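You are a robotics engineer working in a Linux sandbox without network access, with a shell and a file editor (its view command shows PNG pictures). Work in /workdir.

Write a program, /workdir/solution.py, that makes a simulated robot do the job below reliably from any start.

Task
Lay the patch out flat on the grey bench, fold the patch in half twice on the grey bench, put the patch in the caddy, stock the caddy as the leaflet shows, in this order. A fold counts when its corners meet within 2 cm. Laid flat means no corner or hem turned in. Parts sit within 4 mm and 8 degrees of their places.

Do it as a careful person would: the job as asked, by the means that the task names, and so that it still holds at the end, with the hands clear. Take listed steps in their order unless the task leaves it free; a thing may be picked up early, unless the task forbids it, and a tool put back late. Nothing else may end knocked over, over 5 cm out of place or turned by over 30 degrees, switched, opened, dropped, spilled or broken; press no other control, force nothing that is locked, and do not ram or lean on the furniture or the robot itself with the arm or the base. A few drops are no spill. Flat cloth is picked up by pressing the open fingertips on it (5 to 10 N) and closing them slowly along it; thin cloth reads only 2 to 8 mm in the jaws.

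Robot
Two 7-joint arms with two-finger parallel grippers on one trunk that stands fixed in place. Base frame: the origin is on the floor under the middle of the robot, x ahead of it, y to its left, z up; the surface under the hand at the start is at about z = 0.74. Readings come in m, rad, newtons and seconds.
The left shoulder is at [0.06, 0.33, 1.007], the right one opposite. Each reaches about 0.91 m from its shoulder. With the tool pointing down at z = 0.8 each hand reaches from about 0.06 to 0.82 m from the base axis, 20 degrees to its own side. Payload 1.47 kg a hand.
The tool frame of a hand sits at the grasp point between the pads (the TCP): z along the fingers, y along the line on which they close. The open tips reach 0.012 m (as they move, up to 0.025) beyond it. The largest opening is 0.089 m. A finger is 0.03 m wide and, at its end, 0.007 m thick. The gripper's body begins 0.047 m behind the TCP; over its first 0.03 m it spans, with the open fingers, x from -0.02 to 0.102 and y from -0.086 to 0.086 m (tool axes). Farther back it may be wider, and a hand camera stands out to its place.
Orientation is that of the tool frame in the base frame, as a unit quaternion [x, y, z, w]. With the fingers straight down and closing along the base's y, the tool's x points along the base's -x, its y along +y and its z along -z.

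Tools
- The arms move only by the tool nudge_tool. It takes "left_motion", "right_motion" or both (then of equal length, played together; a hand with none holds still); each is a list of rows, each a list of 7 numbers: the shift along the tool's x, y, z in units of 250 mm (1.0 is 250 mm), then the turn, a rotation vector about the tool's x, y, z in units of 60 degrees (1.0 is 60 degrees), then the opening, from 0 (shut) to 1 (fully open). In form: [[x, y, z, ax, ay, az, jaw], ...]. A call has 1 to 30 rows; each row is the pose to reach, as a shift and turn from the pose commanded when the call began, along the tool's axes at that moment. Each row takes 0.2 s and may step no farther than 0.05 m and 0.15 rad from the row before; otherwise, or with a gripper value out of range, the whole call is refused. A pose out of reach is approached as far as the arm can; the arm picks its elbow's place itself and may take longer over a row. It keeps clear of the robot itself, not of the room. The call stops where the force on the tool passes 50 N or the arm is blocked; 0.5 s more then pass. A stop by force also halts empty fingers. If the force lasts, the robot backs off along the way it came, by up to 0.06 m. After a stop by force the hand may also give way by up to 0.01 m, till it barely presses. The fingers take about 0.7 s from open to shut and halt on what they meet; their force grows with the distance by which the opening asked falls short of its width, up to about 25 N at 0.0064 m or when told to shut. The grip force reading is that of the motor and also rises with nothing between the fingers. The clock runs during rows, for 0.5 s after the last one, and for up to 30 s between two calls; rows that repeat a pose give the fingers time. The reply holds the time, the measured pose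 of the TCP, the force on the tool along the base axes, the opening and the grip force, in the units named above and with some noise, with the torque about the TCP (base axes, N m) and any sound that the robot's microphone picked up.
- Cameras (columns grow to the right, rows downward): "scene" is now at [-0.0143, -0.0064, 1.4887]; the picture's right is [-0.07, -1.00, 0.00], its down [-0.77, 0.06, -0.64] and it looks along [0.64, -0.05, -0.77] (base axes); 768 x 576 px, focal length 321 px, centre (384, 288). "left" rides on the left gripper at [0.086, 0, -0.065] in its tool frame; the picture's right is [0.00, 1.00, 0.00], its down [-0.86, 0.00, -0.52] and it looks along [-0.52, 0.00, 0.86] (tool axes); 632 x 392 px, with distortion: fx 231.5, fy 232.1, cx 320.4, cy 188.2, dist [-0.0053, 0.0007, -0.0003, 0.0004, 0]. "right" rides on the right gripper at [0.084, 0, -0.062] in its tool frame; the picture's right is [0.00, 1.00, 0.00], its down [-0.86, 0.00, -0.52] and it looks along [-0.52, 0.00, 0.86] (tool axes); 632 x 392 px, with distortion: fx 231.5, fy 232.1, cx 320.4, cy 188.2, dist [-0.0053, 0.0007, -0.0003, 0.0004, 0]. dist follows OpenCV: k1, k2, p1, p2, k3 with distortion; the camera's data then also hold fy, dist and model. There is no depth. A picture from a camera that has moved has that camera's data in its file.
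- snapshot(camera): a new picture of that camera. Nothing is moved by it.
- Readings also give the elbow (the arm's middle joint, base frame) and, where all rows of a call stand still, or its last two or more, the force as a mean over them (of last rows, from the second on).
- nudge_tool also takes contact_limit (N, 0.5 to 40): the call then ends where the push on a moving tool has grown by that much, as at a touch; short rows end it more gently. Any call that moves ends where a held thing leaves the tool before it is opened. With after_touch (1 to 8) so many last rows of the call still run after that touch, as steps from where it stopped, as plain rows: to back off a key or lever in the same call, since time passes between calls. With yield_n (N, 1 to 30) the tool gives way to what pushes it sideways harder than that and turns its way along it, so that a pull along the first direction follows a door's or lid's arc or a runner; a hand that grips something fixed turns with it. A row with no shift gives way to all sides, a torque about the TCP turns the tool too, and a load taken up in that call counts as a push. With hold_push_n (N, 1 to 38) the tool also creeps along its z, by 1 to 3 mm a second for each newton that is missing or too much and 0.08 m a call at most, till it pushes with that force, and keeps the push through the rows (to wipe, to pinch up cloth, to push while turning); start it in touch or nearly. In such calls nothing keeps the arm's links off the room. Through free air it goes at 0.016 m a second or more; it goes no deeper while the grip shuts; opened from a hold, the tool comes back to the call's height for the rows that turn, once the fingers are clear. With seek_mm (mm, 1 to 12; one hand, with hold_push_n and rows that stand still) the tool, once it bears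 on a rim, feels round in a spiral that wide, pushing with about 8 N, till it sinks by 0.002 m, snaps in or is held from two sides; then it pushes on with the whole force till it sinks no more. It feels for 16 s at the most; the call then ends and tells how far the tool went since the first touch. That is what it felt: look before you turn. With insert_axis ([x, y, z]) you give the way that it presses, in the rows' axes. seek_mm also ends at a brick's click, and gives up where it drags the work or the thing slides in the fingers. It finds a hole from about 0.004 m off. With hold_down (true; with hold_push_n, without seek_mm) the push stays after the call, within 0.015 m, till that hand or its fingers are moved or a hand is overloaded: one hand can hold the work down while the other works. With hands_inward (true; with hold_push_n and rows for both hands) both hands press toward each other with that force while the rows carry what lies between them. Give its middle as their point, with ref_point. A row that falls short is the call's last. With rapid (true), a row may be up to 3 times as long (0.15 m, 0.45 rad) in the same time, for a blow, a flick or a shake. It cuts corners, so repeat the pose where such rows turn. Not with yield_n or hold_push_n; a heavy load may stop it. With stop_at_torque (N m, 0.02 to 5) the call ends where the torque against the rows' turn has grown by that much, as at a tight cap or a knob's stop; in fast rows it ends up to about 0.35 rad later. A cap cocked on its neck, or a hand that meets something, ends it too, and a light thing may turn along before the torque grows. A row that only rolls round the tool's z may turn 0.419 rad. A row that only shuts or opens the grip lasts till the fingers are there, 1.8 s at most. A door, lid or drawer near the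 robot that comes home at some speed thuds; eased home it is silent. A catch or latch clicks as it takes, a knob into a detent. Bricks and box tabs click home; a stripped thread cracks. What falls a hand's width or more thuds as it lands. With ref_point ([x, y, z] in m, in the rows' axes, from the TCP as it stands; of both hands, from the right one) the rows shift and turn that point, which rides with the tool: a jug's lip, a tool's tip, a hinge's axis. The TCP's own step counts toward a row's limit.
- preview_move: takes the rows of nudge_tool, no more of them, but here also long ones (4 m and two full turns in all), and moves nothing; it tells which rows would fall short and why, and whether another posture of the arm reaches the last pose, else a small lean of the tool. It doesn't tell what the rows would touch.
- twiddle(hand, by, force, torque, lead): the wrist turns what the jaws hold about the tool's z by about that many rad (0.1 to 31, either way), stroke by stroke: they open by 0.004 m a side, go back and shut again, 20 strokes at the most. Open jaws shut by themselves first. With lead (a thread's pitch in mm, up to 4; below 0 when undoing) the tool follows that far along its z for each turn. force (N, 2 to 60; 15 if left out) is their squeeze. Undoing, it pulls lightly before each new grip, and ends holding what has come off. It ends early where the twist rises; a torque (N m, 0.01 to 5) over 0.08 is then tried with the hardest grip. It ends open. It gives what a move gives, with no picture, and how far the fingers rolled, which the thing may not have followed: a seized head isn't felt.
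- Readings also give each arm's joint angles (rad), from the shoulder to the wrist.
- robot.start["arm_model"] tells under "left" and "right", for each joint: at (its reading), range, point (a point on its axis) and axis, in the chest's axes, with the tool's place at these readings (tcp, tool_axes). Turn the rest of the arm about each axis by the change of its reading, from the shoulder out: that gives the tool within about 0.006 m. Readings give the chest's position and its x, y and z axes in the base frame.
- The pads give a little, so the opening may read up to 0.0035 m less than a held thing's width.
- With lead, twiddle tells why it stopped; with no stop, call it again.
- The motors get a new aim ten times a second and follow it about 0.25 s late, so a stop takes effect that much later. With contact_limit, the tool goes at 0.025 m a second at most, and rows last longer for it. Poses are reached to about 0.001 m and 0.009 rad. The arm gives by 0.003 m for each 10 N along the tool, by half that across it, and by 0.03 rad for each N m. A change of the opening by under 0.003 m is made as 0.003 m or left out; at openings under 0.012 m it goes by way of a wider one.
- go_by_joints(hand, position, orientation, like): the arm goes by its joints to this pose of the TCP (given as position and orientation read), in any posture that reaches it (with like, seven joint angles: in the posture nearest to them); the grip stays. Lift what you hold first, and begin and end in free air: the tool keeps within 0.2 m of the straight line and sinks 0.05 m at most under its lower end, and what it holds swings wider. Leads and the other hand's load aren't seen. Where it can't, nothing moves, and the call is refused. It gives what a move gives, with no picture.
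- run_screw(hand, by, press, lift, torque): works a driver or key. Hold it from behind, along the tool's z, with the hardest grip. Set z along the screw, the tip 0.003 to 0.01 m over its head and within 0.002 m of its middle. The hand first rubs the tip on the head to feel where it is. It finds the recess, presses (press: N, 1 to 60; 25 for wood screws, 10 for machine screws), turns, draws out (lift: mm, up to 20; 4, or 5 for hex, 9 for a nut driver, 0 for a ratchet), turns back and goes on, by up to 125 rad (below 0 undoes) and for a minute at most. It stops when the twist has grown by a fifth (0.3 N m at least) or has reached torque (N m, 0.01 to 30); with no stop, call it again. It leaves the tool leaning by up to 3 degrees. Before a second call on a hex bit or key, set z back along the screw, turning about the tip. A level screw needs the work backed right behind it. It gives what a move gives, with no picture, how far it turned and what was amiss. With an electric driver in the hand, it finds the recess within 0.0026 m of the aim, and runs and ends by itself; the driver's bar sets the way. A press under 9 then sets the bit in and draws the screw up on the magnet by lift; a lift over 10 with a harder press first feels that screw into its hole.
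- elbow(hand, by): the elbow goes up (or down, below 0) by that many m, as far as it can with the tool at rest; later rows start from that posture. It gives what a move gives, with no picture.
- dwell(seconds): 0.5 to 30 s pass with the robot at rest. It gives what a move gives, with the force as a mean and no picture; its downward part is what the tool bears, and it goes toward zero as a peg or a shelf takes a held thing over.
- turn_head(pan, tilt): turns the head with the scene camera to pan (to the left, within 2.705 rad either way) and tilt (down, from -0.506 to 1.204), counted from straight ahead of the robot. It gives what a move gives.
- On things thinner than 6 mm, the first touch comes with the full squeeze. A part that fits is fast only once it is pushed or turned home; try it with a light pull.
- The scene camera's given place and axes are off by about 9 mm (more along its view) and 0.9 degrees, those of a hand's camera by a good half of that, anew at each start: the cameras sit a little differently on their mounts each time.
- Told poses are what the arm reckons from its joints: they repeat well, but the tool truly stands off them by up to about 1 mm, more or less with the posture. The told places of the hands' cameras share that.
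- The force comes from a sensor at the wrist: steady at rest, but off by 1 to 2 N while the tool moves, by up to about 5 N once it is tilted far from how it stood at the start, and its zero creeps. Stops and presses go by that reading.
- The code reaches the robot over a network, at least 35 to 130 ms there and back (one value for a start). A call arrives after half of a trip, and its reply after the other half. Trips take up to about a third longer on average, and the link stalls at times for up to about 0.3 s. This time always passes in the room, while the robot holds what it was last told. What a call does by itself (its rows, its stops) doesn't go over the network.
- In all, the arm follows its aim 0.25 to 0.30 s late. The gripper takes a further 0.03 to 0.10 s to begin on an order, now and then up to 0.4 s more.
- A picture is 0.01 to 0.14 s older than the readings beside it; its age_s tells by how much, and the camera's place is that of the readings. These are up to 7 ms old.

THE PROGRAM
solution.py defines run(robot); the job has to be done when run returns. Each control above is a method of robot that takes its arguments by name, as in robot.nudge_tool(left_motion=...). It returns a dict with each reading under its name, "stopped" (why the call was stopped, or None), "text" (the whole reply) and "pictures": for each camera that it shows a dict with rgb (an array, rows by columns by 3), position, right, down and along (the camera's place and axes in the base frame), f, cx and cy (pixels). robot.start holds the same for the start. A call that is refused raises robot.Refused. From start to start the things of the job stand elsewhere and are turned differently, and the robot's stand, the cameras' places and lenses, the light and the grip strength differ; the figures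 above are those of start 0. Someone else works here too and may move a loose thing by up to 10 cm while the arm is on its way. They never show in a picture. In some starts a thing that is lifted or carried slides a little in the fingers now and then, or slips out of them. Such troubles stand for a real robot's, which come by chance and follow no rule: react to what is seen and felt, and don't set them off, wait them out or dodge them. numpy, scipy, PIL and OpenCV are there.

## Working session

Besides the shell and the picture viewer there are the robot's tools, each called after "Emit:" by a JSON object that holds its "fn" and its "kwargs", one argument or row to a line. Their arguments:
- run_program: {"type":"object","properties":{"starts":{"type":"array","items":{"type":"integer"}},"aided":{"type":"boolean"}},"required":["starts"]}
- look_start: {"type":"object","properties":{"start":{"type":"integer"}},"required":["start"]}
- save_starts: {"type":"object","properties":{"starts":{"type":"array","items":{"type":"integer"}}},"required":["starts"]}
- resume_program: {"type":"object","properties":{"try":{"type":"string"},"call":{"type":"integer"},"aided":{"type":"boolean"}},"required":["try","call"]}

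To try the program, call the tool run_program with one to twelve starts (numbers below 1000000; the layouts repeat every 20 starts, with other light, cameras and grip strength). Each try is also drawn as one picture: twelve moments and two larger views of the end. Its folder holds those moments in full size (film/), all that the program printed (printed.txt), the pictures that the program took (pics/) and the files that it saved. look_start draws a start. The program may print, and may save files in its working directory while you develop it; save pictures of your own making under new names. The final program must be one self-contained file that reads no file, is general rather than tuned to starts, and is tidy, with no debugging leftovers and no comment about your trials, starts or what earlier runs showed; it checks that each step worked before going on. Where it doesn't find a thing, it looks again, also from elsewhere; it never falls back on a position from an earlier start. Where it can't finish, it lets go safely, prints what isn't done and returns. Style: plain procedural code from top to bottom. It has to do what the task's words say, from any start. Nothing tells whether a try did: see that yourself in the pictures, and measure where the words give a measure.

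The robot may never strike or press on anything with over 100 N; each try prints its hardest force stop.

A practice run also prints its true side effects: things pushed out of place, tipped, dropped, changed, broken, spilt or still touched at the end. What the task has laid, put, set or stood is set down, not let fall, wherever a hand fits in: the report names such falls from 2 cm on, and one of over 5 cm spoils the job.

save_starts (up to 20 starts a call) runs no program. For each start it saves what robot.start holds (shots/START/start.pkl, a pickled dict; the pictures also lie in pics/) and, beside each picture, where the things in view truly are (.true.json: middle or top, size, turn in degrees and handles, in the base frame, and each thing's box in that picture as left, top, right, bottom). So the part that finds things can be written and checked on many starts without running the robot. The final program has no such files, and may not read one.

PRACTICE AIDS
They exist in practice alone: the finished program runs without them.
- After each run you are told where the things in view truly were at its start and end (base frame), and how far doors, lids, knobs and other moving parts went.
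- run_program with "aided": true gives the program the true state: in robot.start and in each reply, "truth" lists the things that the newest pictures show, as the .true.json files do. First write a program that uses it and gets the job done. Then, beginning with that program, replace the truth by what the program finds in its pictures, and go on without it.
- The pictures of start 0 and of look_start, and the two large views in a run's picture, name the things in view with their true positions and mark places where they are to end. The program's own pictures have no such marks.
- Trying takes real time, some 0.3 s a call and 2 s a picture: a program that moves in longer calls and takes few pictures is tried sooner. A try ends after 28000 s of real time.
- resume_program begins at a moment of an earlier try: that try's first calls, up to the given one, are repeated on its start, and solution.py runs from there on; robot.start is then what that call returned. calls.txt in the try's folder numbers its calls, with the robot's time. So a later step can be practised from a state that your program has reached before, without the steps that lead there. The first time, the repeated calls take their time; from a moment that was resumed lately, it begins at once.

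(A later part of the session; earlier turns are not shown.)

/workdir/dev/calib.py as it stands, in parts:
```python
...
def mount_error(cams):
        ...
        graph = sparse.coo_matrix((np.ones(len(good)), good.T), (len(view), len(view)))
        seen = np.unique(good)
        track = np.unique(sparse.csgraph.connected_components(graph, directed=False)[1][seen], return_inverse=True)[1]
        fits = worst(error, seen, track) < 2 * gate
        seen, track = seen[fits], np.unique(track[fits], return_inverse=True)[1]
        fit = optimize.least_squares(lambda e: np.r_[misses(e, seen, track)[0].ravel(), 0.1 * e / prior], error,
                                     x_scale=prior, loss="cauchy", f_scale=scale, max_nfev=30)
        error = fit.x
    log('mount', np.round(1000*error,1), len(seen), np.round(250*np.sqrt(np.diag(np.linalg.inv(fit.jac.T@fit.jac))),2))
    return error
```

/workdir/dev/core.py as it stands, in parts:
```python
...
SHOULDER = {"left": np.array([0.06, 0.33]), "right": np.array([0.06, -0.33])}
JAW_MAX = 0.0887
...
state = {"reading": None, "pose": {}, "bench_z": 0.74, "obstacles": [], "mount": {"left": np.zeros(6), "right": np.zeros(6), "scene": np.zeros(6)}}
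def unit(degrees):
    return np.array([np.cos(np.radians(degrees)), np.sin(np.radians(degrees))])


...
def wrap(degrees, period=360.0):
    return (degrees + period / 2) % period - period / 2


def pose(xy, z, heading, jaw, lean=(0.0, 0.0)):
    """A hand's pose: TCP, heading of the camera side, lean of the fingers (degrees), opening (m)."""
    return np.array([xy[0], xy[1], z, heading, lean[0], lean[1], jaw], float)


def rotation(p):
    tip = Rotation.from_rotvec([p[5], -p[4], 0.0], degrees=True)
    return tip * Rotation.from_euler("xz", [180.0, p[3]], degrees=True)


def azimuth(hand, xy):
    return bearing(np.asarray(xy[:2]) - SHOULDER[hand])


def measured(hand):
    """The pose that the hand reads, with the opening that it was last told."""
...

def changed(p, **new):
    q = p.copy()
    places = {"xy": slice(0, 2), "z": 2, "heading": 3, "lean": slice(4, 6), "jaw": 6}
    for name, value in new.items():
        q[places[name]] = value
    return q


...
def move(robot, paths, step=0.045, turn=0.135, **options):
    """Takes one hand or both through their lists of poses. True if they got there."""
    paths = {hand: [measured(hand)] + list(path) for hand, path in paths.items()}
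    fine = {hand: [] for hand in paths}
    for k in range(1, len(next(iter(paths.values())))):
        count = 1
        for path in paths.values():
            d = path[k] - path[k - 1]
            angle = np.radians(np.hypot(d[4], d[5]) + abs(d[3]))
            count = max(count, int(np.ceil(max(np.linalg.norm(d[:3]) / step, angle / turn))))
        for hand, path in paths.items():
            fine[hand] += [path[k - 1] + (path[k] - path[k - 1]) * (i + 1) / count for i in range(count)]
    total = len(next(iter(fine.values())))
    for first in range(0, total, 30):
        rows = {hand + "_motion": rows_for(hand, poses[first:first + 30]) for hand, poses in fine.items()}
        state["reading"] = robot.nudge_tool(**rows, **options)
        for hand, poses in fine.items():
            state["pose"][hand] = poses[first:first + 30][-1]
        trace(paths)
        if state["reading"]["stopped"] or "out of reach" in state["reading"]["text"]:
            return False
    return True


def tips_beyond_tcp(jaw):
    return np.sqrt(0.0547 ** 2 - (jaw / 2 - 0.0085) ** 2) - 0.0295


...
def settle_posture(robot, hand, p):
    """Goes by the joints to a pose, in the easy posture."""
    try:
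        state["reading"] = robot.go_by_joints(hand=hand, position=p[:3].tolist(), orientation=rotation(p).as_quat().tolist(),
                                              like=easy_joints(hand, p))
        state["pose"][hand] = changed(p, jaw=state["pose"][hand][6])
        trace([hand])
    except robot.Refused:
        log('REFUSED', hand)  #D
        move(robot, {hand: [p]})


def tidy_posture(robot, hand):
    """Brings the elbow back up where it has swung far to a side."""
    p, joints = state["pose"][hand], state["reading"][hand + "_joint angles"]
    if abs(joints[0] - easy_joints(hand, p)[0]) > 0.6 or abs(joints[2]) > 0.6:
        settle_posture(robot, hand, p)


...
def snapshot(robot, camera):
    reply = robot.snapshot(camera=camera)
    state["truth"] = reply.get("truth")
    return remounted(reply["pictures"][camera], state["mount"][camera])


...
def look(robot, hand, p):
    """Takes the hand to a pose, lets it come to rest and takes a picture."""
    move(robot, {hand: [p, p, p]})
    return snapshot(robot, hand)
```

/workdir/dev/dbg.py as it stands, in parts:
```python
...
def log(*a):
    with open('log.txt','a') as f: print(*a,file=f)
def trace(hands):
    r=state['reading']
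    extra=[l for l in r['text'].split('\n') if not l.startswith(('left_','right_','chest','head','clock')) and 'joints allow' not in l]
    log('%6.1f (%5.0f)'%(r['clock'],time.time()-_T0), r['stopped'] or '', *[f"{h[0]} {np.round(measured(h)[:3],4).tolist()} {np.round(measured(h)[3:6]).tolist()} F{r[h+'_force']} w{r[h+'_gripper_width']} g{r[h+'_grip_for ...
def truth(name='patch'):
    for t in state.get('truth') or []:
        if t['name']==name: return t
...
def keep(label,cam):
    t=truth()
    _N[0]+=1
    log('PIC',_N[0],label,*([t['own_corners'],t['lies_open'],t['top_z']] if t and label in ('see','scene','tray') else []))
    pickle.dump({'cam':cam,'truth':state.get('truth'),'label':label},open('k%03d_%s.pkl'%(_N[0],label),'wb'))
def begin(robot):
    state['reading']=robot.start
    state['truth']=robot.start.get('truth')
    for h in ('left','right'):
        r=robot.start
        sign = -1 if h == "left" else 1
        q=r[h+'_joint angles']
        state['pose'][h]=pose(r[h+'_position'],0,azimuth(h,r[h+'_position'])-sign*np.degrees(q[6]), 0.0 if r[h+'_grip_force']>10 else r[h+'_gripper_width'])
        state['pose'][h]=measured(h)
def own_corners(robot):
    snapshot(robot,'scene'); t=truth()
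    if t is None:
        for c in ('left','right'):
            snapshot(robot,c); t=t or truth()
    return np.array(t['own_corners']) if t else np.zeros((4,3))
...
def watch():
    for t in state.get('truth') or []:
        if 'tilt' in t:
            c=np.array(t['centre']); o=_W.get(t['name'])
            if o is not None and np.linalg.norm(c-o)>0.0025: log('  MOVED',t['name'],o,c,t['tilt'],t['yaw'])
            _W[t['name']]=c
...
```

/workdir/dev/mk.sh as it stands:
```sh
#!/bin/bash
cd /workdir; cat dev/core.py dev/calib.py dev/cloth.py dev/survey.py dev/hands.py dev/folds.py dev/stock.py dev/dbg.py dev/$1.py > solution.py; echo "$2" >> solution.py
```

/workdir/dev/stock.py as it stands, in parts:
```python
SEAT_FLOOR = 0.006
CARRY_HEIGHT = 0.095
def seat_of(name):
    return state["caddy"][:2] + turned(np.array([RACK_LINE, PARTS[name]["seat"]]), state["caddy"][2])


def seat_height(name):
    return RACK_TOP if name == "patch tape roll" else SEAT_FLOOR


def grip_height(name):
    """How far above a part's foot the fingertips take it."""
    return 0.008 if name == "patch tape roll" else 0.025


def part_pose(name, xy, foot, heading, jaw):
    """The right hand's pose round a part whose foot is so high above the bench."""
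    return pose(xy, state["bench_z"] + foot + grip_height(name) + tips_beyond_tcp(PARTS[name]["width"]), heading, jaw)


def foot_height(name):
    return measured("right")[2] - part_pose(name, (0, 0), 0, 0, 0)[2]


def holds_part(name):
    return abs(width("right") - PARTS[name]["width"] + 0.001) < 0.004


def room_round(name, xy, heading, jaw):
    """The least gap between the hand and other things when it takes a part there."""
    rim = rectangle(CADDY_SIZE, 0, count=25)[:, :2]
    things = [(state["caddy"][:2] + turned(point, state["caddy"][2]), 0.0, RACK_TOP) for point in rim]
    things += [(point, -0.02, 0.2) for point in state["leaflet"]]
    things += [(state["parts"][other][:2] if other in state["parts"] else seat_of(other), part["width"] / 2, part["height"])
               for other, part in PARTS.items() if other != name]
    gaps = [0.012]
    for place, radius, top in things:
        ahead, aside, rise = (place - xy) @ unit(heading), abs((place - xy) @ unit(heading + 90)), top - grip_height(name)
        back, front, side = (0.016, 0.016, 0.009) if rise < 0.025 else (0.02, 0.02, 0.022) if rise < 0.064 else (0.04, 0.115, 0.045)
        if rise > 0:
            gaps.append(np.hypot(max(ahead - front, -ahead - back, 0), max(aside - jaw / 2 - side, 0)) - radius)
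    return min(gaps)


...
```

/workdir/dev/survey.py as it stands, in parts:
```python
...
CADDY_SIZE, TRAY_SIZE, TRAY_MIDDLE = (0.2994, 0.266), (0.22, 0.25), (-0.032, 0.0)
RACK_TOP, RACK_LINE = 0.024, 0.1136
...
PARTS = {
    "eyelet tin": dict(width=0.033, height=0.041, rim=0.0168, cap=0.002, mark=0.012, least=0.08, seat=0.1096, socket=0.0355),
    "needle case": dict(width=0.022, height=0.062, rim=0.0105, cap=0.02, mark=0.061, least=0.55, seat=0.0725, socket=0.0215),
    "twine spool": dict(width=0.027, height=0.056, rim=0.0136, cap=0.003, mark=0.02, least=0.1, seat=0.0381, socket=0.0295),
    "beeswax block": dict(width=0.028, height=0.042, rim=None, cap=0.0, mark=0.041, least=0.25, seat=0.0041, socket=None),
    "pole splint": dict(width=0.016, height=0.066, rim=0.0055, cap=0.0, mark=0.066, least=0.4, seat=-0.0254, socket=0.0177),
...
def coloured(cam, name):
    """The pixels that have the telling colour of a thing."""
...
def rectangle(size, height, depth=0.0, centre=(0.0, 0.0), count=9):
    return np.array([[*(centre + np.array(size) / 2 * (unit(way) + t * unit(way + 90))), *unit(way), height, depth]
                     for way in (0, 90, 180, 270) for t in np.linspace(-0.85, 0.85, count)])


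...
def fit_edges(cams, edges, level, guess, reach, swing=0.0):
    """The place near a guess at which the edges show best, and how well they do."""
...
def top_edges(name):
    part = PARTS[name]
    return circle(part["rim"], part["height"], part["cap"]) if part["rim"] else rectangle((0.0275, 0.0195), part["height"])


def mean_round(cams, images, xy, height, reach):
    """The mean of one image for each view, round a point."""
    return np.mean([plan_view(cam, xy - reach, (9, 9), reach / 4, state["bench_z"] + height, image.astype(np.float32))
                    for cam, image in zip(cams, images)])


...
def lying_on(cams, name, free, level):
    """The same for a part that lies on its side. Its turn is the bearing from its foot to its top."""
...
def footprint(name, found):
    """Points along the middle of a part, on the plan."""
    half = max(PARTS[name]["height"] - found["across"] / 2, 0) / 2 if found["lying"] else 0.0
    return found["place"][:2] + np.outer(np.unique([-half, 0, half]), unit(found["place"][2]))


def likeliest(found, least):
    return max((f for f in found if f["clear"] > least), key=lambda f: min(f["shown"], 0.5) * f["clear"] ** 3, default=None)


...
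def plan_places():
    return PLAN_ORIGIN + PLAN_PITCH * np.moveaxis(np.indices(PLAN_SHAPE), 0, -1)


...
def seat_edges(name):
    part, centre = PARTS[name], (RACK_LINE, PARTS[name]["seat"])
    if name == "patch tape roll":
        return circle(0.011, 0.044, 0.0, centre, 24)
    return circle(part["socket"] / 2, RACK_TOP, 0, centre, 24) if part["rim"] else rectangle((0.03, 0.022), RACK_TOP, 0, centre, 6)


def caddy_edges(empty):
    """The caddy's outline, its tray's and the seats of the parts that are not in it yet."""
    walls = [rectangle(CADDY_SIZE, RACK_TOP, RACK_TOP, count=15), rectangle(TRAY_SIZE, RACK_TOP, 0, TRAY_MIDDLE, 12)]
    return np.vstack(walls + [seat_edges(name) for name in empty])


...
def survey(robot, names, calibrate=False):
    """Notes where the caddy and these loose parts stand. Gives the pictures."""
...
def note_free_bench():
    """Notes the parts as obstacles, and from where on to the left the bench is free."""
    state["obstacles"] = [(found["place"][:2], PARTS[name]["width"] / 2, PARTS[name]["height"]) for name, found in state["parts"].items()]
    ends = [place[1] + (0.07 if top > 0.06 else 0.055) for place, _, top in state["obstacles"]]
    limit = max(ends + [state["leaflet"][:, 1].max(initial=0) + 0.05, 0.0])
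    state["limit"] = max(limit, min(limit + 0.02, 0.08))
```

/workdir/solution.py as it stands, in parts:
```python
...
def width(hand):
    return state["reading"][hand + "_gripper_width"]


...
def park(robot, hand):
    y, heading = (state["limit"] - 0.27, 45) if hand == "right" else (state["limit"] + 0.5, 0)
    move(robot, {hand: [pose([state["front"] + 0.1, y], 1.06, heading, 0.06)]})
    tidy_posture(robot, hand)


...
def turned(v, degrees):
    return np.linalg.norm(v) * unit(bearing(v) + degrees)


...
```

View /tmp/m.png

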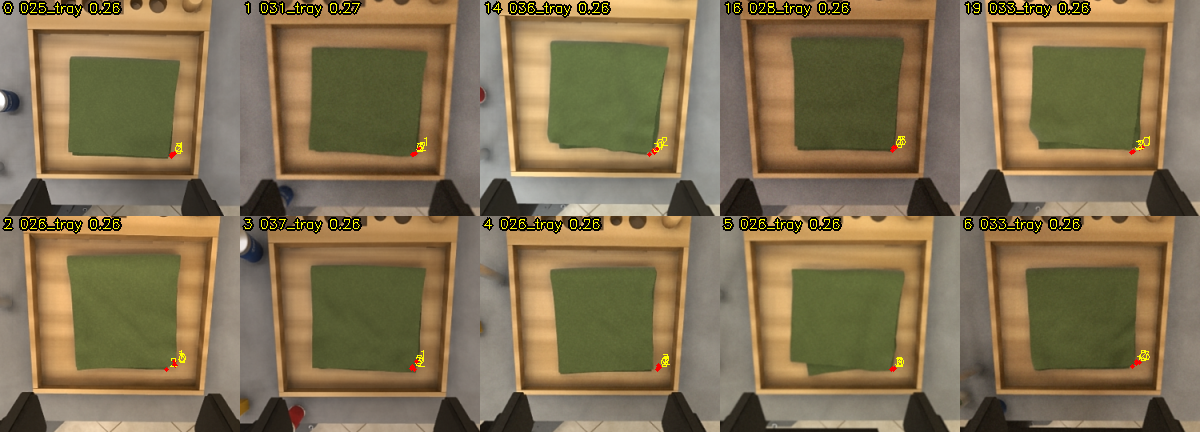

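```bash
cd /workdir/dev; cp stock.py stock_049.py; cp folds.py folds_050.py; python3 - <<'E'
s=open('stock.py').read()
a=s.index('def room_round')
s=s[:a]+'''def room_round(name, xy, tips, heading, jaw):
    """The least gap between the hand and other things when it takes a part there, with its fingertips so high."""
    rim = rectangle(CADDY_SIZE, 0, count=25)[:, :2]
    things = [(state["caddy"][:2] + turned(point, state["caddy"][2]), 0.0, RACK_TOP) for point in rim]
    things += [(point, -0.02, 0.2) for point in state["leaflet"]]
    for other in set(PARTS) - {name}:
        found = state["parts"].get(other, dict(place=seat_of(other), level=SEAT_FLOOR, lying=False, across=PARTS[other]["width"]))
        top = found["level"] + (found["across"] if found["lying"] else PARTS[other]["height"])
        things += [(point, found["across"] / 2, top) for point in footprint(other, found)]
    gaps = [0.012]
    for place, radius, top in things:
        ahead, aside, rise = (place - xy) @ unit(heading), abs((place - xy) @ unit(heading + 90)), top - tips
        back, front, side = (0.016, 0.016, 0.009) if rise < 0.025 else (0.02, 0.02, 0.022) if rise < 0.064 else (0.04, 0.115, 0.045)
        if rise > 0:
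            gaps.append(np.hypot(max(ahead - front, -ahead - back, 0), max(aside - jaw / 2 - side, 0)) - radius)
    return min(gaps)


def grasp_heading(name, found, tips, jaw):
    """The heading that leaves the hand most room, with the camera away from the arm's base."""
    place = found["place"]
    out, near = azimuth("right", place), np.linalg.norm(place[:2] - SHOULDER["right"]) < 0.36
    if found["lying"] or not PARTS[name]["rim"]:
        turns = wrap(place[2] - out + np.array([0, 180]) + (0 if found["lying"] else 90))
    else:
        turns = np.arange(-150.0, 151, 10)
    costs = [abs(out + turn + 90) / 90 - 1000 * room_round(name, place[:2], tips, out + turn, jaw)
             + max(abs(turn) - (60 if near else 150), 0) / 5 for turn in turns]
    return out + turns[np.argmin(costs)]


def sight_part(robot, name, found, heading):
    """Looks at a part from right above it. Gives its place, or None if it is not there."""
    place, cams, swing = found["place"], [], 6 * (found["lying"] or not PARTS[name]["rim"])
    for height in (0.2, 0.125):
        cams.append(look(robot, "right", pose(place, state["bench_z"] + found["level"] + height, heading, JAW_MAX)))
        keep('pick', cams[-1]); watch()  #D
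        place, clear = fit_edges(cams[-1:], found["edges"], found["level"], place, 0.008 if found["lying"] else 0.006, swing)
        log('PICK', name, place.round(4), round(clear, 2), truth(name))  #D
        if clear < 0.36:
            return None
    return fit_edges(cams, found["edges"], found["level"], place, 0.002, swing / 3)[0]


def shut_on(robot, hand, across):
    """Shuts the fingers gently on a part. If it isn't between them, they open again."""
    move(robot, {hand: [changed(measured(hand), jaw=across + gap) for gap in (0.006, 0.002, -0.003, -0.01, -0.01, -0.01)]})
    log('GRIP', across, width(hand), state['reading'][hand + '_grip_force'], state['reading'][hand + '_force'])  #D
    if not holds_part(hand, across):
        move(robot, {hand: [changed(measured(hand), jaw=across + 0.012)]})


def pick_part(robot, name):
    """Takes a part from above and lifts it. False if it is not there or not held."""
    found = state["parts"][name]
    across, jaw = found["across"], found["across"] + 0.012
    tips = found["level"] + (0.002 if found["lying"] else grip_height(name))
    heading = grasp_heading(name, found, tips, jaw)
    place = sight_part(robot, name, found, heading)
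    if place is None:
        return False
    heading += wrap(place[2] - found["place"][2])
    low = state["bench_z"] + tips + tips_beyond_tcp(across)
    move(robot, {"right": [pose(place, low + rise, heading, jaw) for rise in (0.07, 0.065, 0.06, 0.055)]})
    move(robot, {"right": [pose(place, low - (0.01 if found["lying"] else 0), heading, jaw)]}, step=0.01, contact_limit=4)
    if measured("right")[2] < low + 0.008:
        move(robot, {"right": [changed(measured("right"), z=measured("right")[2] + 0.003 * found["lying"])]})
        shut_on(robot, "right", across)
    move(robot, {"right": [changed(measured("right"), z=z) for z in (low + 0.02, low - found["level"] + CARRY_HEIGHT)]}, step=0.025)
    return holds_part("right", across)


def release_part(robot, across):
    p = changed(measured("right"), jaw=across + 0.012)
    move(robot, {"right": [p]})
    move(robot, {"right": [changed(p, z=p[2] + 0.06), changed(p, z=state["bench_z"] + 0.145, jaw=JAW_MAX)]}, step=0.03)


def put_down(robot, xy, heading, tips, across):
    """Carries the held part to a place on the bench and lowers it till it touches."""
    p = changed(measured("right"), xy=xy, heading=heading)
    low = state["bench_z"] + tips + tips_beyond_tcp(across)
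    if move(robot, {"right": [p, changed(p, z=low + 0.03)]}, step=0.025):
        move(robot, {"right": [changed(p, z=low - 0.008)]}, step=0.005, contact_limit=4)
    release_part(robot, across)


def leaning(xy, tips, heading, lean, jaw, across):
    """The left hand's pose round a part, with the fingertips at this place and height."""
    p = pose(xy, state["bench_z"] + tips, heading, jaw, lean * unit(heading))
    p[:3] -= tips_beyond_tcp(across) * rotation(p).apply([0, 0, 1.0])
    return p


def stand_up(robot, name):
    """Sets the fallen part that the right hand holds on its foot again: it's laid on the free bench, and the left hand
    takes it from a slant and tips it upright."""
    spot = np.array([max(state["front"] + 0.07, 0.39), state["limit"] + 0.04])
    put_down(robot, spot, 0, 0.002, state["parts"][name]["across"])
    park(robot, "right")
    cams = [look(robot, "left", pose(spot - [0.03, 0], state["bench_z"] + height, 0, JAW_MAX)) for height in (0.22, 0.15)]
    for cam in cams: keep('fallen', cam); watch()  #D
    found = likeliest(lying_on(cams, name, np.linalg.norm(plan_places() - spot, axis=2) < 0.06, 0), 0.36)
    log('STAND', name, found and (found['place'], found['across'], found['clear']), truth(name))  #D
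    if found:
        across, up = found["across"], min(0.032, PARTS[name]["height"] - 0.004)
        heading, jaw = wrap(found["place"][2] + 60) - 60, across + 0.012
        xy = found["place"][:2] + (up - PARTS[name]["height"] / 2) * unit(heading)
        move(robot, {"left": [leaning(xy, tips, heading, lean, jaw, across) for tips, lean in ((0.14, 0), (0.1, -15), (0.05, -15))]})
        if move(robot, {"left": [leaning(xy, 0.006, heading, -15, jaw, across)]}, step=0.01, contact_limit=4):
            shut_on(robot, "left", across)
        grip = state["pose"]["left"][6]
        move(robot, {"left": [leaning(xy, 0.06, heading, -15, grip, across), leaning(spot, 0.1, -90, 0, grip, across)]}, step=0.025)
        if holds_part("left", across):
            move(robot, {"left": [leaning(spot, tips, -90, 75, grip, across) for tips in (0.12, up + 0.02)]}, step=0.025)
            move(robot, {"left": [leaning(spot, up - 0.008, -90, 75, grip, across)]}, step=0.004, contact_limit=3)
            p = changed(measured("left"), jaw=jaw)
            move(robot, {"left": [p]})
            move(robot, {"left": [changed(p, xy=p[:2] + [0, 0.05], z=p[2] + rise) for rise in (0.012, 0.15)]}, step=0.02)
    park(robot, "left")


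def see_seat(robot, name):
    """Looks down on a part's seat and notes where the caddy stands. True if the part sits there, None if the caddy is gone."""
    part = PARTS[name]
    over = seat_of(name) + max(-0.04 - part["seat"], 0) * unit(state["caddy"][2] + 90)
    cam = look(robot, "right", pose(over, state["bench_z"] + 0.145, state["caddy"][2] - 90, JAW_MAX))
    keep('seat', cam); watch()  #D
    caddy, clear = fit_edges([cam], caddy_edges(list(PARTS)[list(PARTS).index(name) + 1:]), 0, state["caddy"], 0.007, 1.5)
    log('CADDY', caddy.round(4), round(clear, 2))  #D
    if clear < 0.33:
        return None
    state["caddy"] = caddy
    place, clear = fit_edges([cam], top_edges(name), seat_height(name), [*seat_of(name), caddy[2]], 0.008)
    top = coloured(cam, "metal" if part["mark"] < part["height"] / 2 else name)
    shown = mean_round([cam], [top], place[:2], seat_height(name) + part["height"], 0.4 * part["width"])
    log('SEAT', name, (place[:2] - seat_of(name)).round(4), round(clear, 2), round(shown, 2), truth(name))  #D
    if clear > 0.36 and shown > 0.08 and np.linalg.norm(place[:2] - seat_of(name)) < 0.004:
        return True
    caddy, clear = fit_edges([cam], seat_edges(name), 0, caddy, 0.0012)
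    log('SOCKET', (caddy - state["caddy"]).round(4), round(clear, 2))  #D
    if clear > 0.4:
        state["caddy"] = caddy
    return False


def seat_part(robot, name):
    """Carries the held part to its seat and lowers it in, feeling for the hole. If it won't go in, it goes back."""
    back, grip, seat, home = measured("right"), state["pose"]["right"][6], seat_of(name), seat_height(name)
    heading, across = state["caddy"][2] - 90, PARTS[name]["width"]
    move(robot, {"right": [part_pose(name, seat, CARRY_HEIGHT, heading, grip)]}, step=0.02)
    for reach in (4, 8):
        if holds_part("right", across):
            move(robot, {"right": [part_pose(name, seat, home + 0.034, heading, grip)]}, step=0.025)
        if holds_part("right", across):
            move(robot, {"right": [part_pose(name, seat, home - 0.006, heading, grip)]}, step=0.004, contact_limit=4)
        log('DOWN', name, 'foot %.4f' % foot_height(name), state['reading']['right_force'], state['reading']['right_ft_torque'])  #D
        if holds_part("right", across) and foot_height(name) > home + 0.011:
            move(robot, {"right": [measured("right")] * 3}, hold_push_n=8, seek_mm=reach)
            log('SEEK', name, 'foot %.4f' % foot_height(name), (measured('right')[:2] - seat).round(4))  #D
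        if not holds_part("right", across) or foot_height(name) < home + 0.011:
            release_part(robot, across)
            return
    move(robot, {"right": [changed(measured("right"), z=back[2])]}, step=0.02)
    put_down(robot, back[:2], back[3], state["parts"][name]["level"] + grip_height(name), across)


def stock_caddy(robot):
    """Puts the parts in their seats in the leaflet's order. Gives the names of those that are not in."""
    loose = list(PARTS)
    for name in PARTS:
        sits = see_seat(robot, name)
        for attempt in range(6):
            if not sits and (attempt or sits is None or name not in state["parts"]):
                log('RESURVEY', name, attempt)  #D
                survey(robot, loose)
                sits = see_seat(robot, name)
            if sits:
                break
            if sits is not None and name in state["parts"] and pick_part(robot, name):
                if state["parts"][name]["lying"]:
                    stand_up(robot, name)
                else:
                    seat_part(robot, name)
            tidy_posture(robot, "right")
            sits = see_seat(robot, name)
        if sits:
            loose.remove(name)
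            state["parts"].pop(name, None)
    return loose
'''
s=s.replace('''def holds_part(name):
    return abs(width("right") - PARTS[name]["width"] + 0.001) < 0.004''','''def holds_part(hand, across):
    return abs(width(hand) - across + 0.001) < 0.004''')
open('stock.py','w').write(s)

s=open('survey.py').read()
s=s.replace('''    half = max(PARTS[name]["height"] - found["across"] / 2, 0) / 2 if found["lying"] else 0.0
    return found["place"][:2] + np.outer(np.unique([-half, 0, half]), unit(found["place"][2]))''','''    if not found["lying"]:
        return [found["place"][:2]]
    return found["place"][:2] + np.outer([-0.5, 0, 0.5], (PARTS[name]["height"] - found["across"] / 2) * unit(found["place"][2]))''')
open('survey.py','w').write(s)

s=open('dbg.py').read()
a=s.index('def begin'); b=s.index('def own_corners')
s=s[:a]+s[b:]
open('dbg.py','w').write(s)
s=open('core.py').read()
s=s.replace('''def changed(p''','''def begin(robot):
    """Notes how the hands stand at the start. The last joint tells how far each has turned round."""
    state["reading"] = robot.start
    state['truth'] = robot.start.get('truth')  #D
    for hand, sign in (("left", -1), ("right", 1)):
        place, roll = robot.start[hand + "_position"], np.degrees(robot.start[hand + "_joint angles"][6])
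        state["pose"][hand] = pose(place, 0, azimuth(hand, place) - sign * roll, robot.start[hand + "_gripper_width"])
        if robot.start[hand + '_grip_force'] > 10: state['pose'][hand][6] = 0.0  #D
        state["pose"][hand] = measured(hand)


def changed(p''')
s=s.replace('''    state["truth"] = reply.get("truth")
''','''    state["truth"] = reply.get("truth")  #D
''').replace('''        trace(paths)
''','''        trace(paths)  #D
''').replace('''        trace([hand])
''','''        trace([hand])  #D
''')
open('core.py','w').write(s)
s=open('calib.py').read()
s=s.replace('''np.linalg.inv(fit.jac.T@fit.jac))),2))
''','''np.linalg.inv(fit.jac.T@fit.jac))),2))  #D
''')
open('calib.py','w').write(s)
E
cat > exp28.py <<'E'

def run(robot):
    begin(robot); watch()
    survey(robot, list(PARTS), True); note_free_bench()
    rng=np.random.default_rng(int(1e4*abs(robot.start['right_position'][0])))
    cad=state['caddy'][:2]
    spots=[cad+[-.05,.02]]
    for k,name in enumerate(rng.permutation(list(PARTS)[:6])[:3]):
        name=str(name)
        if not pick_part(robot,name): continue
        xy=spots[k] if k<1 else state['parts'][name]['place'][:2]
        h=azimuth('right',xy)+rng.uniform(-70,70); g=state['pose']['right'][6]
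        move(robot,{'right':[part_pose(name,xy,.095,h,g)]})
        p=changed(part_pose(name,xy,.06,h,g),lean=(60 if name not in ('patch tape roll','eyelet tin') else 75)*unit(h))
        move(robot,{'right':[changed(p,z=p[2]+.05),p]})
        move(robot,{'right':[changed(p,jaw=.07)]*3})
        move(robot,{'right':[changed(p,z=p[2]+.12,jaw=.07),pose(xy,.95,h,JAW_MAX)]})
        keep('drop',snapshot(robot,'right')); watch(); tidy_posture(robot,'right')
    log('NOTE loose',stock_caddy(robot))
    park(robot,'right')
E
./mk.sh exp28; python3 -c "
import ast;ast.parse(open('/workdir/solution.py').read())"; python3 -m pyflakes ../solution.py 2>&1 | head
```

```text
python3.13: No module named pyflakes
```

Emit:
{"fn": "run_program", "kwargs": {
  "starts": [140,142,145,149,151,156,157,158],
  "aided": true
}}

```text
start 140: the program ran to its end; ended at 913 s after 468 calls; force stops 0; side effects: none; picture: runs/051_start140/film.png
truly, at the start (base frame, m): patch middle [0.494, 0.177, 0.756], its own corners [[0.485, 0.185, 0.741], [0.413, 0.145, 0.766], [0.468, 0.237, 0.756], [0.613, 0.271, 0.742]], 25% lying open; grey bench top [0.675, -0.05, 0.74], turned -90.0 degrees; caddy top [0.493, -0.38, 0.746], turned -90.0 degrees; eyelet tin middle [0.5, -0.199, 0.76], turned 160.0 degrees; needle case middle [0.546, 0.004, 0.771], turned 176.0 degrees; twine spool middle [0.394, -0.042, 0.768], turned -51.0 degrees; beeswax block middle [0.393, 0.045, 0.761], turned 118.0 degrees; pole splint middle [0.388, -0.172, 0.773], turned -68.0 degrees; seam sealer bottle middle [0.526, -0.126, 0.775], turned -56.0 degrees; patch tape roll middle [0.643, -0.086, 0.755], turned -87.0 degrees; caddy middle [0.525, -0.38, 0.762], turned -90.0 degrees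; leaflet middle [0.917, -0.248, 0.873], turned -89.0 degrees
truly, at the end (base frame, m): patch middle [0.495, 0.178, 0.755], its own corners [[0.491, 0.172, 0.741], [0.416, 0.156, 0.749], [0.468, 0.238, 0.752], [0.613, 0.271, 0.742]], 25% lying open; grey bench top [0.675, -0.05, 0.74], turned -90.0 degrees; caddy top [0.493, -0.38, 0.746], turned -90.0 degrees; eyelet tin middle [0.639, -0.272, 0.766], turned 161.0 degrees; needle case middle [0.639, -0.308, 0.777], turned 169.0 degrees; twine spool middle [0.64, -0.341, 0.774], turned -52.0 degrees; beeswax block middle [0.639, -0.376, 0.767], turned 90.0 degrees; pole splint middle [0.434, -0.139, 0.748], turned 124.0 degrees; seam sealer bottle middle [0.638, -0.436, 0.781], turned -61.0 degrees; patch tape roll middle [0.638, -0.482, 0.779], turned -96.0 degrees; caddy middle [0.525, -0.38, 0.762], turned -90.0 degrees

start 142: the program ran to its end; ended at 1570 s after 746 calls; force stops 0; side effects: none; picture: runs/051_start142/film.png
truly, at the start (base frame, m): patch middle [0.409, 0.189, 0.759], its own corners [[0.412, 0.188, 0.741], [0.367, 0.093, 0.781], [0.359, 0.221, 0.793], [0.435, 0.341, 0.741]], 24% lying open; grey bench top [0.625, -0.15, 0.74], turned -90.0 degrees; caddy top [0.443, -0.48, 0.746], turned -90.0 degrees; eyelet tin middle [0.328, -0.207, 0.76], turned -159.0 degrees; needle case middle [0.495, -0.084, 0.771], turned -53.0 degrees; twine spool middle [0.558, -0.225, 0.768], turned -32.0 degrees; beeswax block middle [0.48, -0.22, 0.761], turned 9.0 degrees; pole splint middle [0.462, -0.304, 0.773], turned -68.0 degrees; seam sealer bottle middle [0.567, -0.276, 0.775], turned -97.0 degrees; patch tape roll middle [0.65, -0.251, 0.755], turned -7.0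 degrees; caddy middle [0.475, -0.48, 0.762], turned -90.0 degrees
truly, at the end (base frame, m): patch middle [0.412, 0.209, 0.754], its own corners [[0.41, 0.206, 0.741], [0.411, 0.088, 0.741], [0.356, 0.241, 0.763], [0.432, 0.356, 0.741]], 25% lying open; grey bench top [0.625, -0.15, 0.74], turned -90.0 degrees; caddy top [0.443, -0.48, 0.746], turned -90.0 degrees; eyelet tin middle [0.589, -0.371, 0.766], turned 147.0 degrees; needle case middle [0.423, -0.102, 0.751], turned 103.0 degrees; twine spool middle [0.589, -0.441, 0.774], turned -34.0 degrees; beeswax block middle [0.59, -0.476, 0.767], turned -90.0 degrees; pole splint middle [0.467, -0.307, 0.748], turned -20.0 degrees; seam sealer bottle middle [0.59, -0.535, 0.781], turned 98.0 degrees; patch tape roll middle [0.589, -0.582, 0.779], turned -5.0 degrees; caddy middle [0.475, -0.48, 0.762], turned -90.0 degrees

start 145: the program ran to its end; ended at 853 s after 409 calls; force stops 0; side effects: none; picture: runs/051_start145/film.png
truly, at the start (base frame, m): patch middle [0.474, 0.249, 0.758], its own corners [[0.485, 0.244, 0.741], [0.433, 0.161, 0.766], [0.427, 0.28, 0.783], [0.509, 0.396, 0.741]], 24% lying open; grey bench top [0.575, -0.05, 0.74], turned -90.0 degrees; caddy top [0.393, -0.38, 0.746], turned -90.0 degrees; eyelet tin middle [0.485, -0.13, 0.76], turned -136.0 degrees; needle case middle [0.415, -0.004, 0.771], turned -67.0 degrees; twine spool middle [0.328, -0.158, 0.768], turned -150.0 degrees; beeswax block middle [0.412, -0.133, 0.761], turned 103.0 degrees; pole splint middle [0.433, -0.189, 0.773], turned -63.0 degrees; seam sealer bottle middle [0.323, -0.024, 0.775], turned 53.0 degrees; patch tape roll middle [0.485, -0.016, 0.755], turned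 147.0 degrees; leaflet middle [0.747, -0.183, 0.873], turned -95.0 degrees; caddy middle [0.425, -0.38, 0.762], turned -90.0 degrees
truly, at the end (base frame, m): patch middle [0.473, 0.252, 0.756], its own corners [[0.485, 0.244, 0.741], [0.429, 0.165, 0.766], [0.427, 0.275, 0.771], [0.509, 0.396, 0.741]], 24% lying open; grey bench top [0.575, -0.05, 0.74], turned -90.0 degrees; caddy top [0.393, -0.38, 0.746], turned -90.0 degrees; eyelet tin middle [0.539, -0.271, 0.766], turned -131.0 degrees; needle case middle [0.539, -0.307, 0.777], turned -70.0 degrees; twine spool middle [0.539, -0.342, 0.774], turned 56.0 degrees; beeswax block middle [0.539, -0.375, 0.767], turned 90.0 degrees; pole splint middle [0.54, -0.404, 0.779], turned -147.0 degrees; seam sealer bottle middle [0.539, -0.436, 0.781], turned 175.0 degrees; patch tape roll middle [0.538, -0.481, 0.779], turned 151.0 degrees; caddy middle [0.425, -0.38, 0.762], turned -90.0 degrees

start 149: the program ran to its end; ended at 1494 s after 707 calls; force stops 0; side effects: none; picture: runs/051_start149/film.png
truly, at the start (base frame, m): patch middle [0.406, 0.264, 0.759], its own corners [[0.398, 0.271, 0.741], [0.368, 0.184, 0.755], [0.359, 0.314, 0.773], [0.427, 0.409, 0.741]], 24% lying open; grey bench top [0.625, -0.05, 0.74], turned -90.0 degrees; caddy top [0.443, -0.38, 0.746], turned -90.0 degrees; eyelet tin middle [0.615, -0.056, 0.76], turned 145.0 degrees; needle case middle [0.42, 0.044, 0.771], turned 37.0 degrees; twine spool middle [0.404, -0.03, 0.768], turned -22.0 degrees; beeswax block middle [0.299, -0.21, 0.761], turned 158.0 degrees; pole splint middle [0.358, -0.161, 0.773], turned -117.0 degrees; seam sealer bottle middle [0.434, -0.173, 0.775], turned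 110.0 degrees; patch tape roll middle [0.517, -0.2, 0.755], turned 145.0 degrees; caddy middle [0.475, -0.38, 0.762], turned -90.0 degrees
truly, at the end (base frame, m): patch middle [0.405, 0.273, 0.754], its own corners [[0.4, 0.271, 0.741], [0.364, 0.184, 0.747], [0.36, 0.321, 0.744], [0.428, 0.416, 0.741]], 26% lying open; grey bench top [0.625, -0.05, 0.74], turned -90.0 degrees; caddy top [0.444, -0.381, 0.746], turned -90.0 degrees; eyelet tin middle [0.639, -0.044, 0.757], turned -90.0 degrees; needle case middle [0.589, -0.308, 0.777], turned 41.0 degrees; twine spool middle [0.59, -0.343, 0.774], turned -42.0 degrees; beeswax block middle [0.591, -0.376, 0.767], turned -90.0 degrees; pole splint middle [0.591, -0.405, 0.779], turned -176.0 degrees; seam sealer bottle middle [0.591, -0.436, 0.781], turned 108.0 degrees; patch tape roll middle [0.59, -0.482, 0.779], turned 147.0 degrees; caddy middle [0.476, -0.381, 0.762], turned -90.0 degrees

start 151: the program ran to its end; ended at 2854 s after 1196 calls; force stops 1, the hardest at 50 N; side effects: none; picture: runs/051_start151/film.png
truly, at the start (base frame, m): patch middle [0.444, 0.194, 0.76], its own corners [[0.441, 0.196, 0.741], [0.364, 0.146, 0.755], [0.396, 0.167, 0.787], [0.564, 0.295, 0.741]], 24% lying open; grey bench top [0.575, -0.15, 0.74], turned -90.0 degrees; caddy top [0.393, -0.48, 0.746], turned -90.0 degrees; eyelet tin middle [0.277, -0.131, 0.76], turned 49.0 degrees; needle case middle [0.423, -0.077, 0.771], turned 100.0 degrees; twine spool middle [0.448, -0.17, 0.768], turned 146.0 degrees; beeswax block middle [0.414, -0.227, 0.761], turned 179.0 degrees; pole splint middle [0.356, -0.301, 0.773], turned -98.0 degrees; seam sealer bottle middle [0.54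, -0.203, 0.775], turned 168.0 degrees; patch tape roll middle [0.436, -0.296, 0.755], turned 93.0 degrees; leaflet middle [0.728, -0.293, 0.873], turned -101.0 degrees; caddy middle [0.425, -0.48, 0.762], turned -90.0 degrees
truly, at the end (base frame, m): patch middle [0.445, 0.196, 0.756], its own corners [[0.441, 0.196, 0.741], [0.359, 0.152, 0.745], [0.4, 0.177, 0.776], [0.563, 0.299, 0.741]], 25% lying open; grey bench top [0.575, -0.15, 0.74], turned -90.0 degrees; caddy top [0.409, -0.469, 0.746], turned -89.0 degrees; eyelet tin middle [0.392, -0.449, 0.763], turned 79.0 degrees; needle case middle [0.555, -0.522, 0.777], turned 162.0 degrees; twine spool middle [0.555, -0.428, 0.774], turned 146.0 degrees; beeswax block middle [0.555, -0.464, 0.767], turned 91.0 degrees; pole splint middle [0.363, -0.304, 0.773], turned -97.0 degrees; seam sealer bottle middle [0.551, -0.212, 0.775], turned -177.0 degrees; patch tape roll middle [0.556, -0.568, 0.779], turned 99.0 degrees; caddy middle [0.441, -0.468, 0.762], turned -89.0 degrees

start 156: the program ran to its end; ended at 1094 s after 556 calls; force stops 0; side effects: none; picture: runs/051_start156/film.png
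truly, at the start (base frame, m): patch middle [0.47, 0.207, 0.758], its own corners [[0.459, 0.217, 0.741], [0.411, 0.141, 0.752], [0.433, 0.258, 0.758], [0.534, 0.342, 0.741]], 24% lying open; grey bench top [0.625, -0.15, 0.74], turned -90.0 degrees; caddy top [0.443, -0.48, 0.746], turned -90.0 degrees; eyelet tin middle [0.555, -0.276, 0.76], turned -36.0 degrees; needle case middle [0.381, -0.243, 0.771], turned -18.0 degrees; twine spool middle [0.42, -0.147, 0.768], turned 122.0 degrees; beeswax block middle [0.459, -0.257, 0.761], turned -141.0 degrees; pole splint middle [0.496, -0.181, 0.773], turned -119.0 degrees; seam sealer bottle middle [0.363, -0.186, 0.775], turned -18.0 degrees; patch tape roll middle [0.547, -0.116, 0.755], turned -18.0 degrees; caddy middle [0.475, -0.48, 0.762], turned -90.0 degrees
truly, at the end (base frame, m): patch middle [0.469, 0.211, 0.755], its own corners [[0.458, 0.218, 0.741], [0.408, 0.144, 0.752], [0.433, 0.264, 0.745], [0.539, 0.342, 0.741]], 25% lying open; grey bench top [0.625, -0.15, 0.74], turned -90.0 degrees; caddy top [0.445, -0.48, 0.746], turned -90.0 degrees; eyelet tin middle [0.591, -0.371, 0.766], turned -47.0 degrees; needle case middle [0.591, -0.408, 0.777], turned -64.0 degrees; twine spool middle [0.591, -0.443, 0.774], turned 125.0 degrees; beeswax block middle [0.39, 0.124, 0.754], turned 1.0 degrees; pole splint middle [0.591, -0.505, 0.779], turned -118.0 degrees; seam sealer bottle middle [0.39, 0.158, 0.775], turned 23.0 degrees; patch tape roll middle [0.59, -0.583, 0.779], turned -22.0 degrees; caddy middle [0.477, -0.48, 0.762], turned -90.0 degrees

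start 157: the program ran to its end; ended at 982 s after 494 calls; force stops 0; side effects: none; picture: runs/051_start157/film.png
truly, at the start (base frame, m): patch middle [0.392, 0.157, 0.759], its own corners [[0.391, 0.142, 0.741], [0.352, 0.071, 0.767], [0.338, 0.173, 0.792], [0.431, 0.306, 0.741]], 24% lying open; grey bench top [0.575, -0.15, 0.74], turned -90.0 degrees; caddy top [0.393, -0.48, 0.746], turned -90.0 degrees; eyelet tin middle [0.405, -0.257, 0.76], turned -13.0 degrees; needle case middle [0.47, -0.227, 0.771], turned 173.0 degrees; twine spool middle [0.283, -0.176, 0.768], turned 17.0 degrees; beeswax block middle [0.371, -0.127, 0.761], turned 126.0 degrees; pole splint middle [0.346, -0.301, 0.773], turned -128.0 degrees; seam sealer bottle middle [0.514, -0.17, 0.775], turned 88.0 degrees; patch tape roll middle [0.323, -0.24, 0.755], turned -37.0 degrees; caddy middle [0.425, -0.48, 0.762], turned -90.0 degrees; leaflet middle [0.737, -0.36, 0.873], turned -88.0 degrees
truly, at the end (base frame, m): patch middle [0.388, 0.144, 0.752], its own corners [[0.395, 0.156, 0.741], [0.309, 0.023, 0.741], [0.358, 0.189, 0.771], [0.449, 0.298, 0.741]], 29% lying open; grey bench top [0.575, -0.15, 0.74], turned -90.0 degrees; caddy top [0.392, -0.48, 0.746], turned -91.0 degrees; eyelet tin middle [0.541, -0.374, 0.766], turned -14.0 degrees; needle case middle [0.54, -0.411, 0.777], turned 167.0 degrees; twine spool middle [0.538, -0.446, 0.774], turned -49.0 degrees; beeswax block middle [0.538, -0.48, 0.767], turned -91.0 degrees; pole splint middle [0.419, 0.105, 0.761], turned 46.0 degrees; seam sealer bottle middle [0.537, -0.538, 0.781], turned 88.0 degrees; patch tape roll middle [0.536, -0.584, 0.779], turned -83.0 degrees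; caddy middle [0.424, -0.481, 0.762], turned -91.0 degrees

start 158: the program ran to its end; ended at 1036 s after 514 calls; force stops 0; side effects: none; picture: runs/051_start158/film.png
truly, at the start (base frame, m): patch middle [0.429, 0.191, 0.76], its own corners [[0.421, 0.198, 0.741], [0.334, 0.158, 0.761], [0.401, 0.238, 0.773], [0.538, 0.213, 0.742]], 23% lying open; grey bench top [0.575, -0.05, 0.74], turned -90.0 degrees; caddy top [0.393, -0.38, 0.746], turned -90.0 degrees; eyelet tin middle [0.534, -0.071, 0.76], turned -82.0 degrees; needle case middle [0.512, 0.0, 0.771], turned -99.0 degrees; twine spool middle [0.338, -0.113, 0.768], turned 36.0 degrees; beeswax block middle [0.33, -0.058, 0.761], turned -12.0 degrees; pole splint middle [0.411, -0.129, 0.773], turned -124.0 degrees; seam sealer bottle middle [0.464, -0.145, 0.775], turned 109.0 degrees; patch tape roll middle [0.53, -0.188, 0.755], turned -56.0 degrees; caddy middle [0.425, -0.38, 0.762], turned -90.0 degrees; leaflet middle [0.74, -0.138, 0.873], turned -87.0 degrees
truly, at the end (base frame, m): patch middle [0.435, 0.21, 0.752], its own corners [[0.429, 0.21, 0.741], [0.341, 0.211, 0.767], [0.417, 0.256, 0.766], [0.531, 0.21, 0.742]], 23% lying open; grey bench top [0.575, -0.05, 0.74], turned -90.0 degrees; caddy top [0.393, -0.38, 0.746], turned -90.0 degrees; eyelet tin middle [0.539, -0.272, 0.766], turned 56.0 degrees; needle case middle [0.539, -0.307, 0.777], turned -94.0 degrees; twine spool middle [0.539, -0.342, 0.774], turned 18.0 degrees; beeswax block middle [0.539, -0.377, 0.767], turned -90.0 degrees; pole splint middle [0.539, -0.404, 0.779], turned -124.0 degrees; seam sealer bottle middle [0.373, 0.14, 0.753], turned 161.0 degrees; patch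 tape roll middle [0.538, -0.481, 0.779], turned -53.0 degrees; caddy middle [0.425, -0.38, 0.762], turned -90.0 degrees
```

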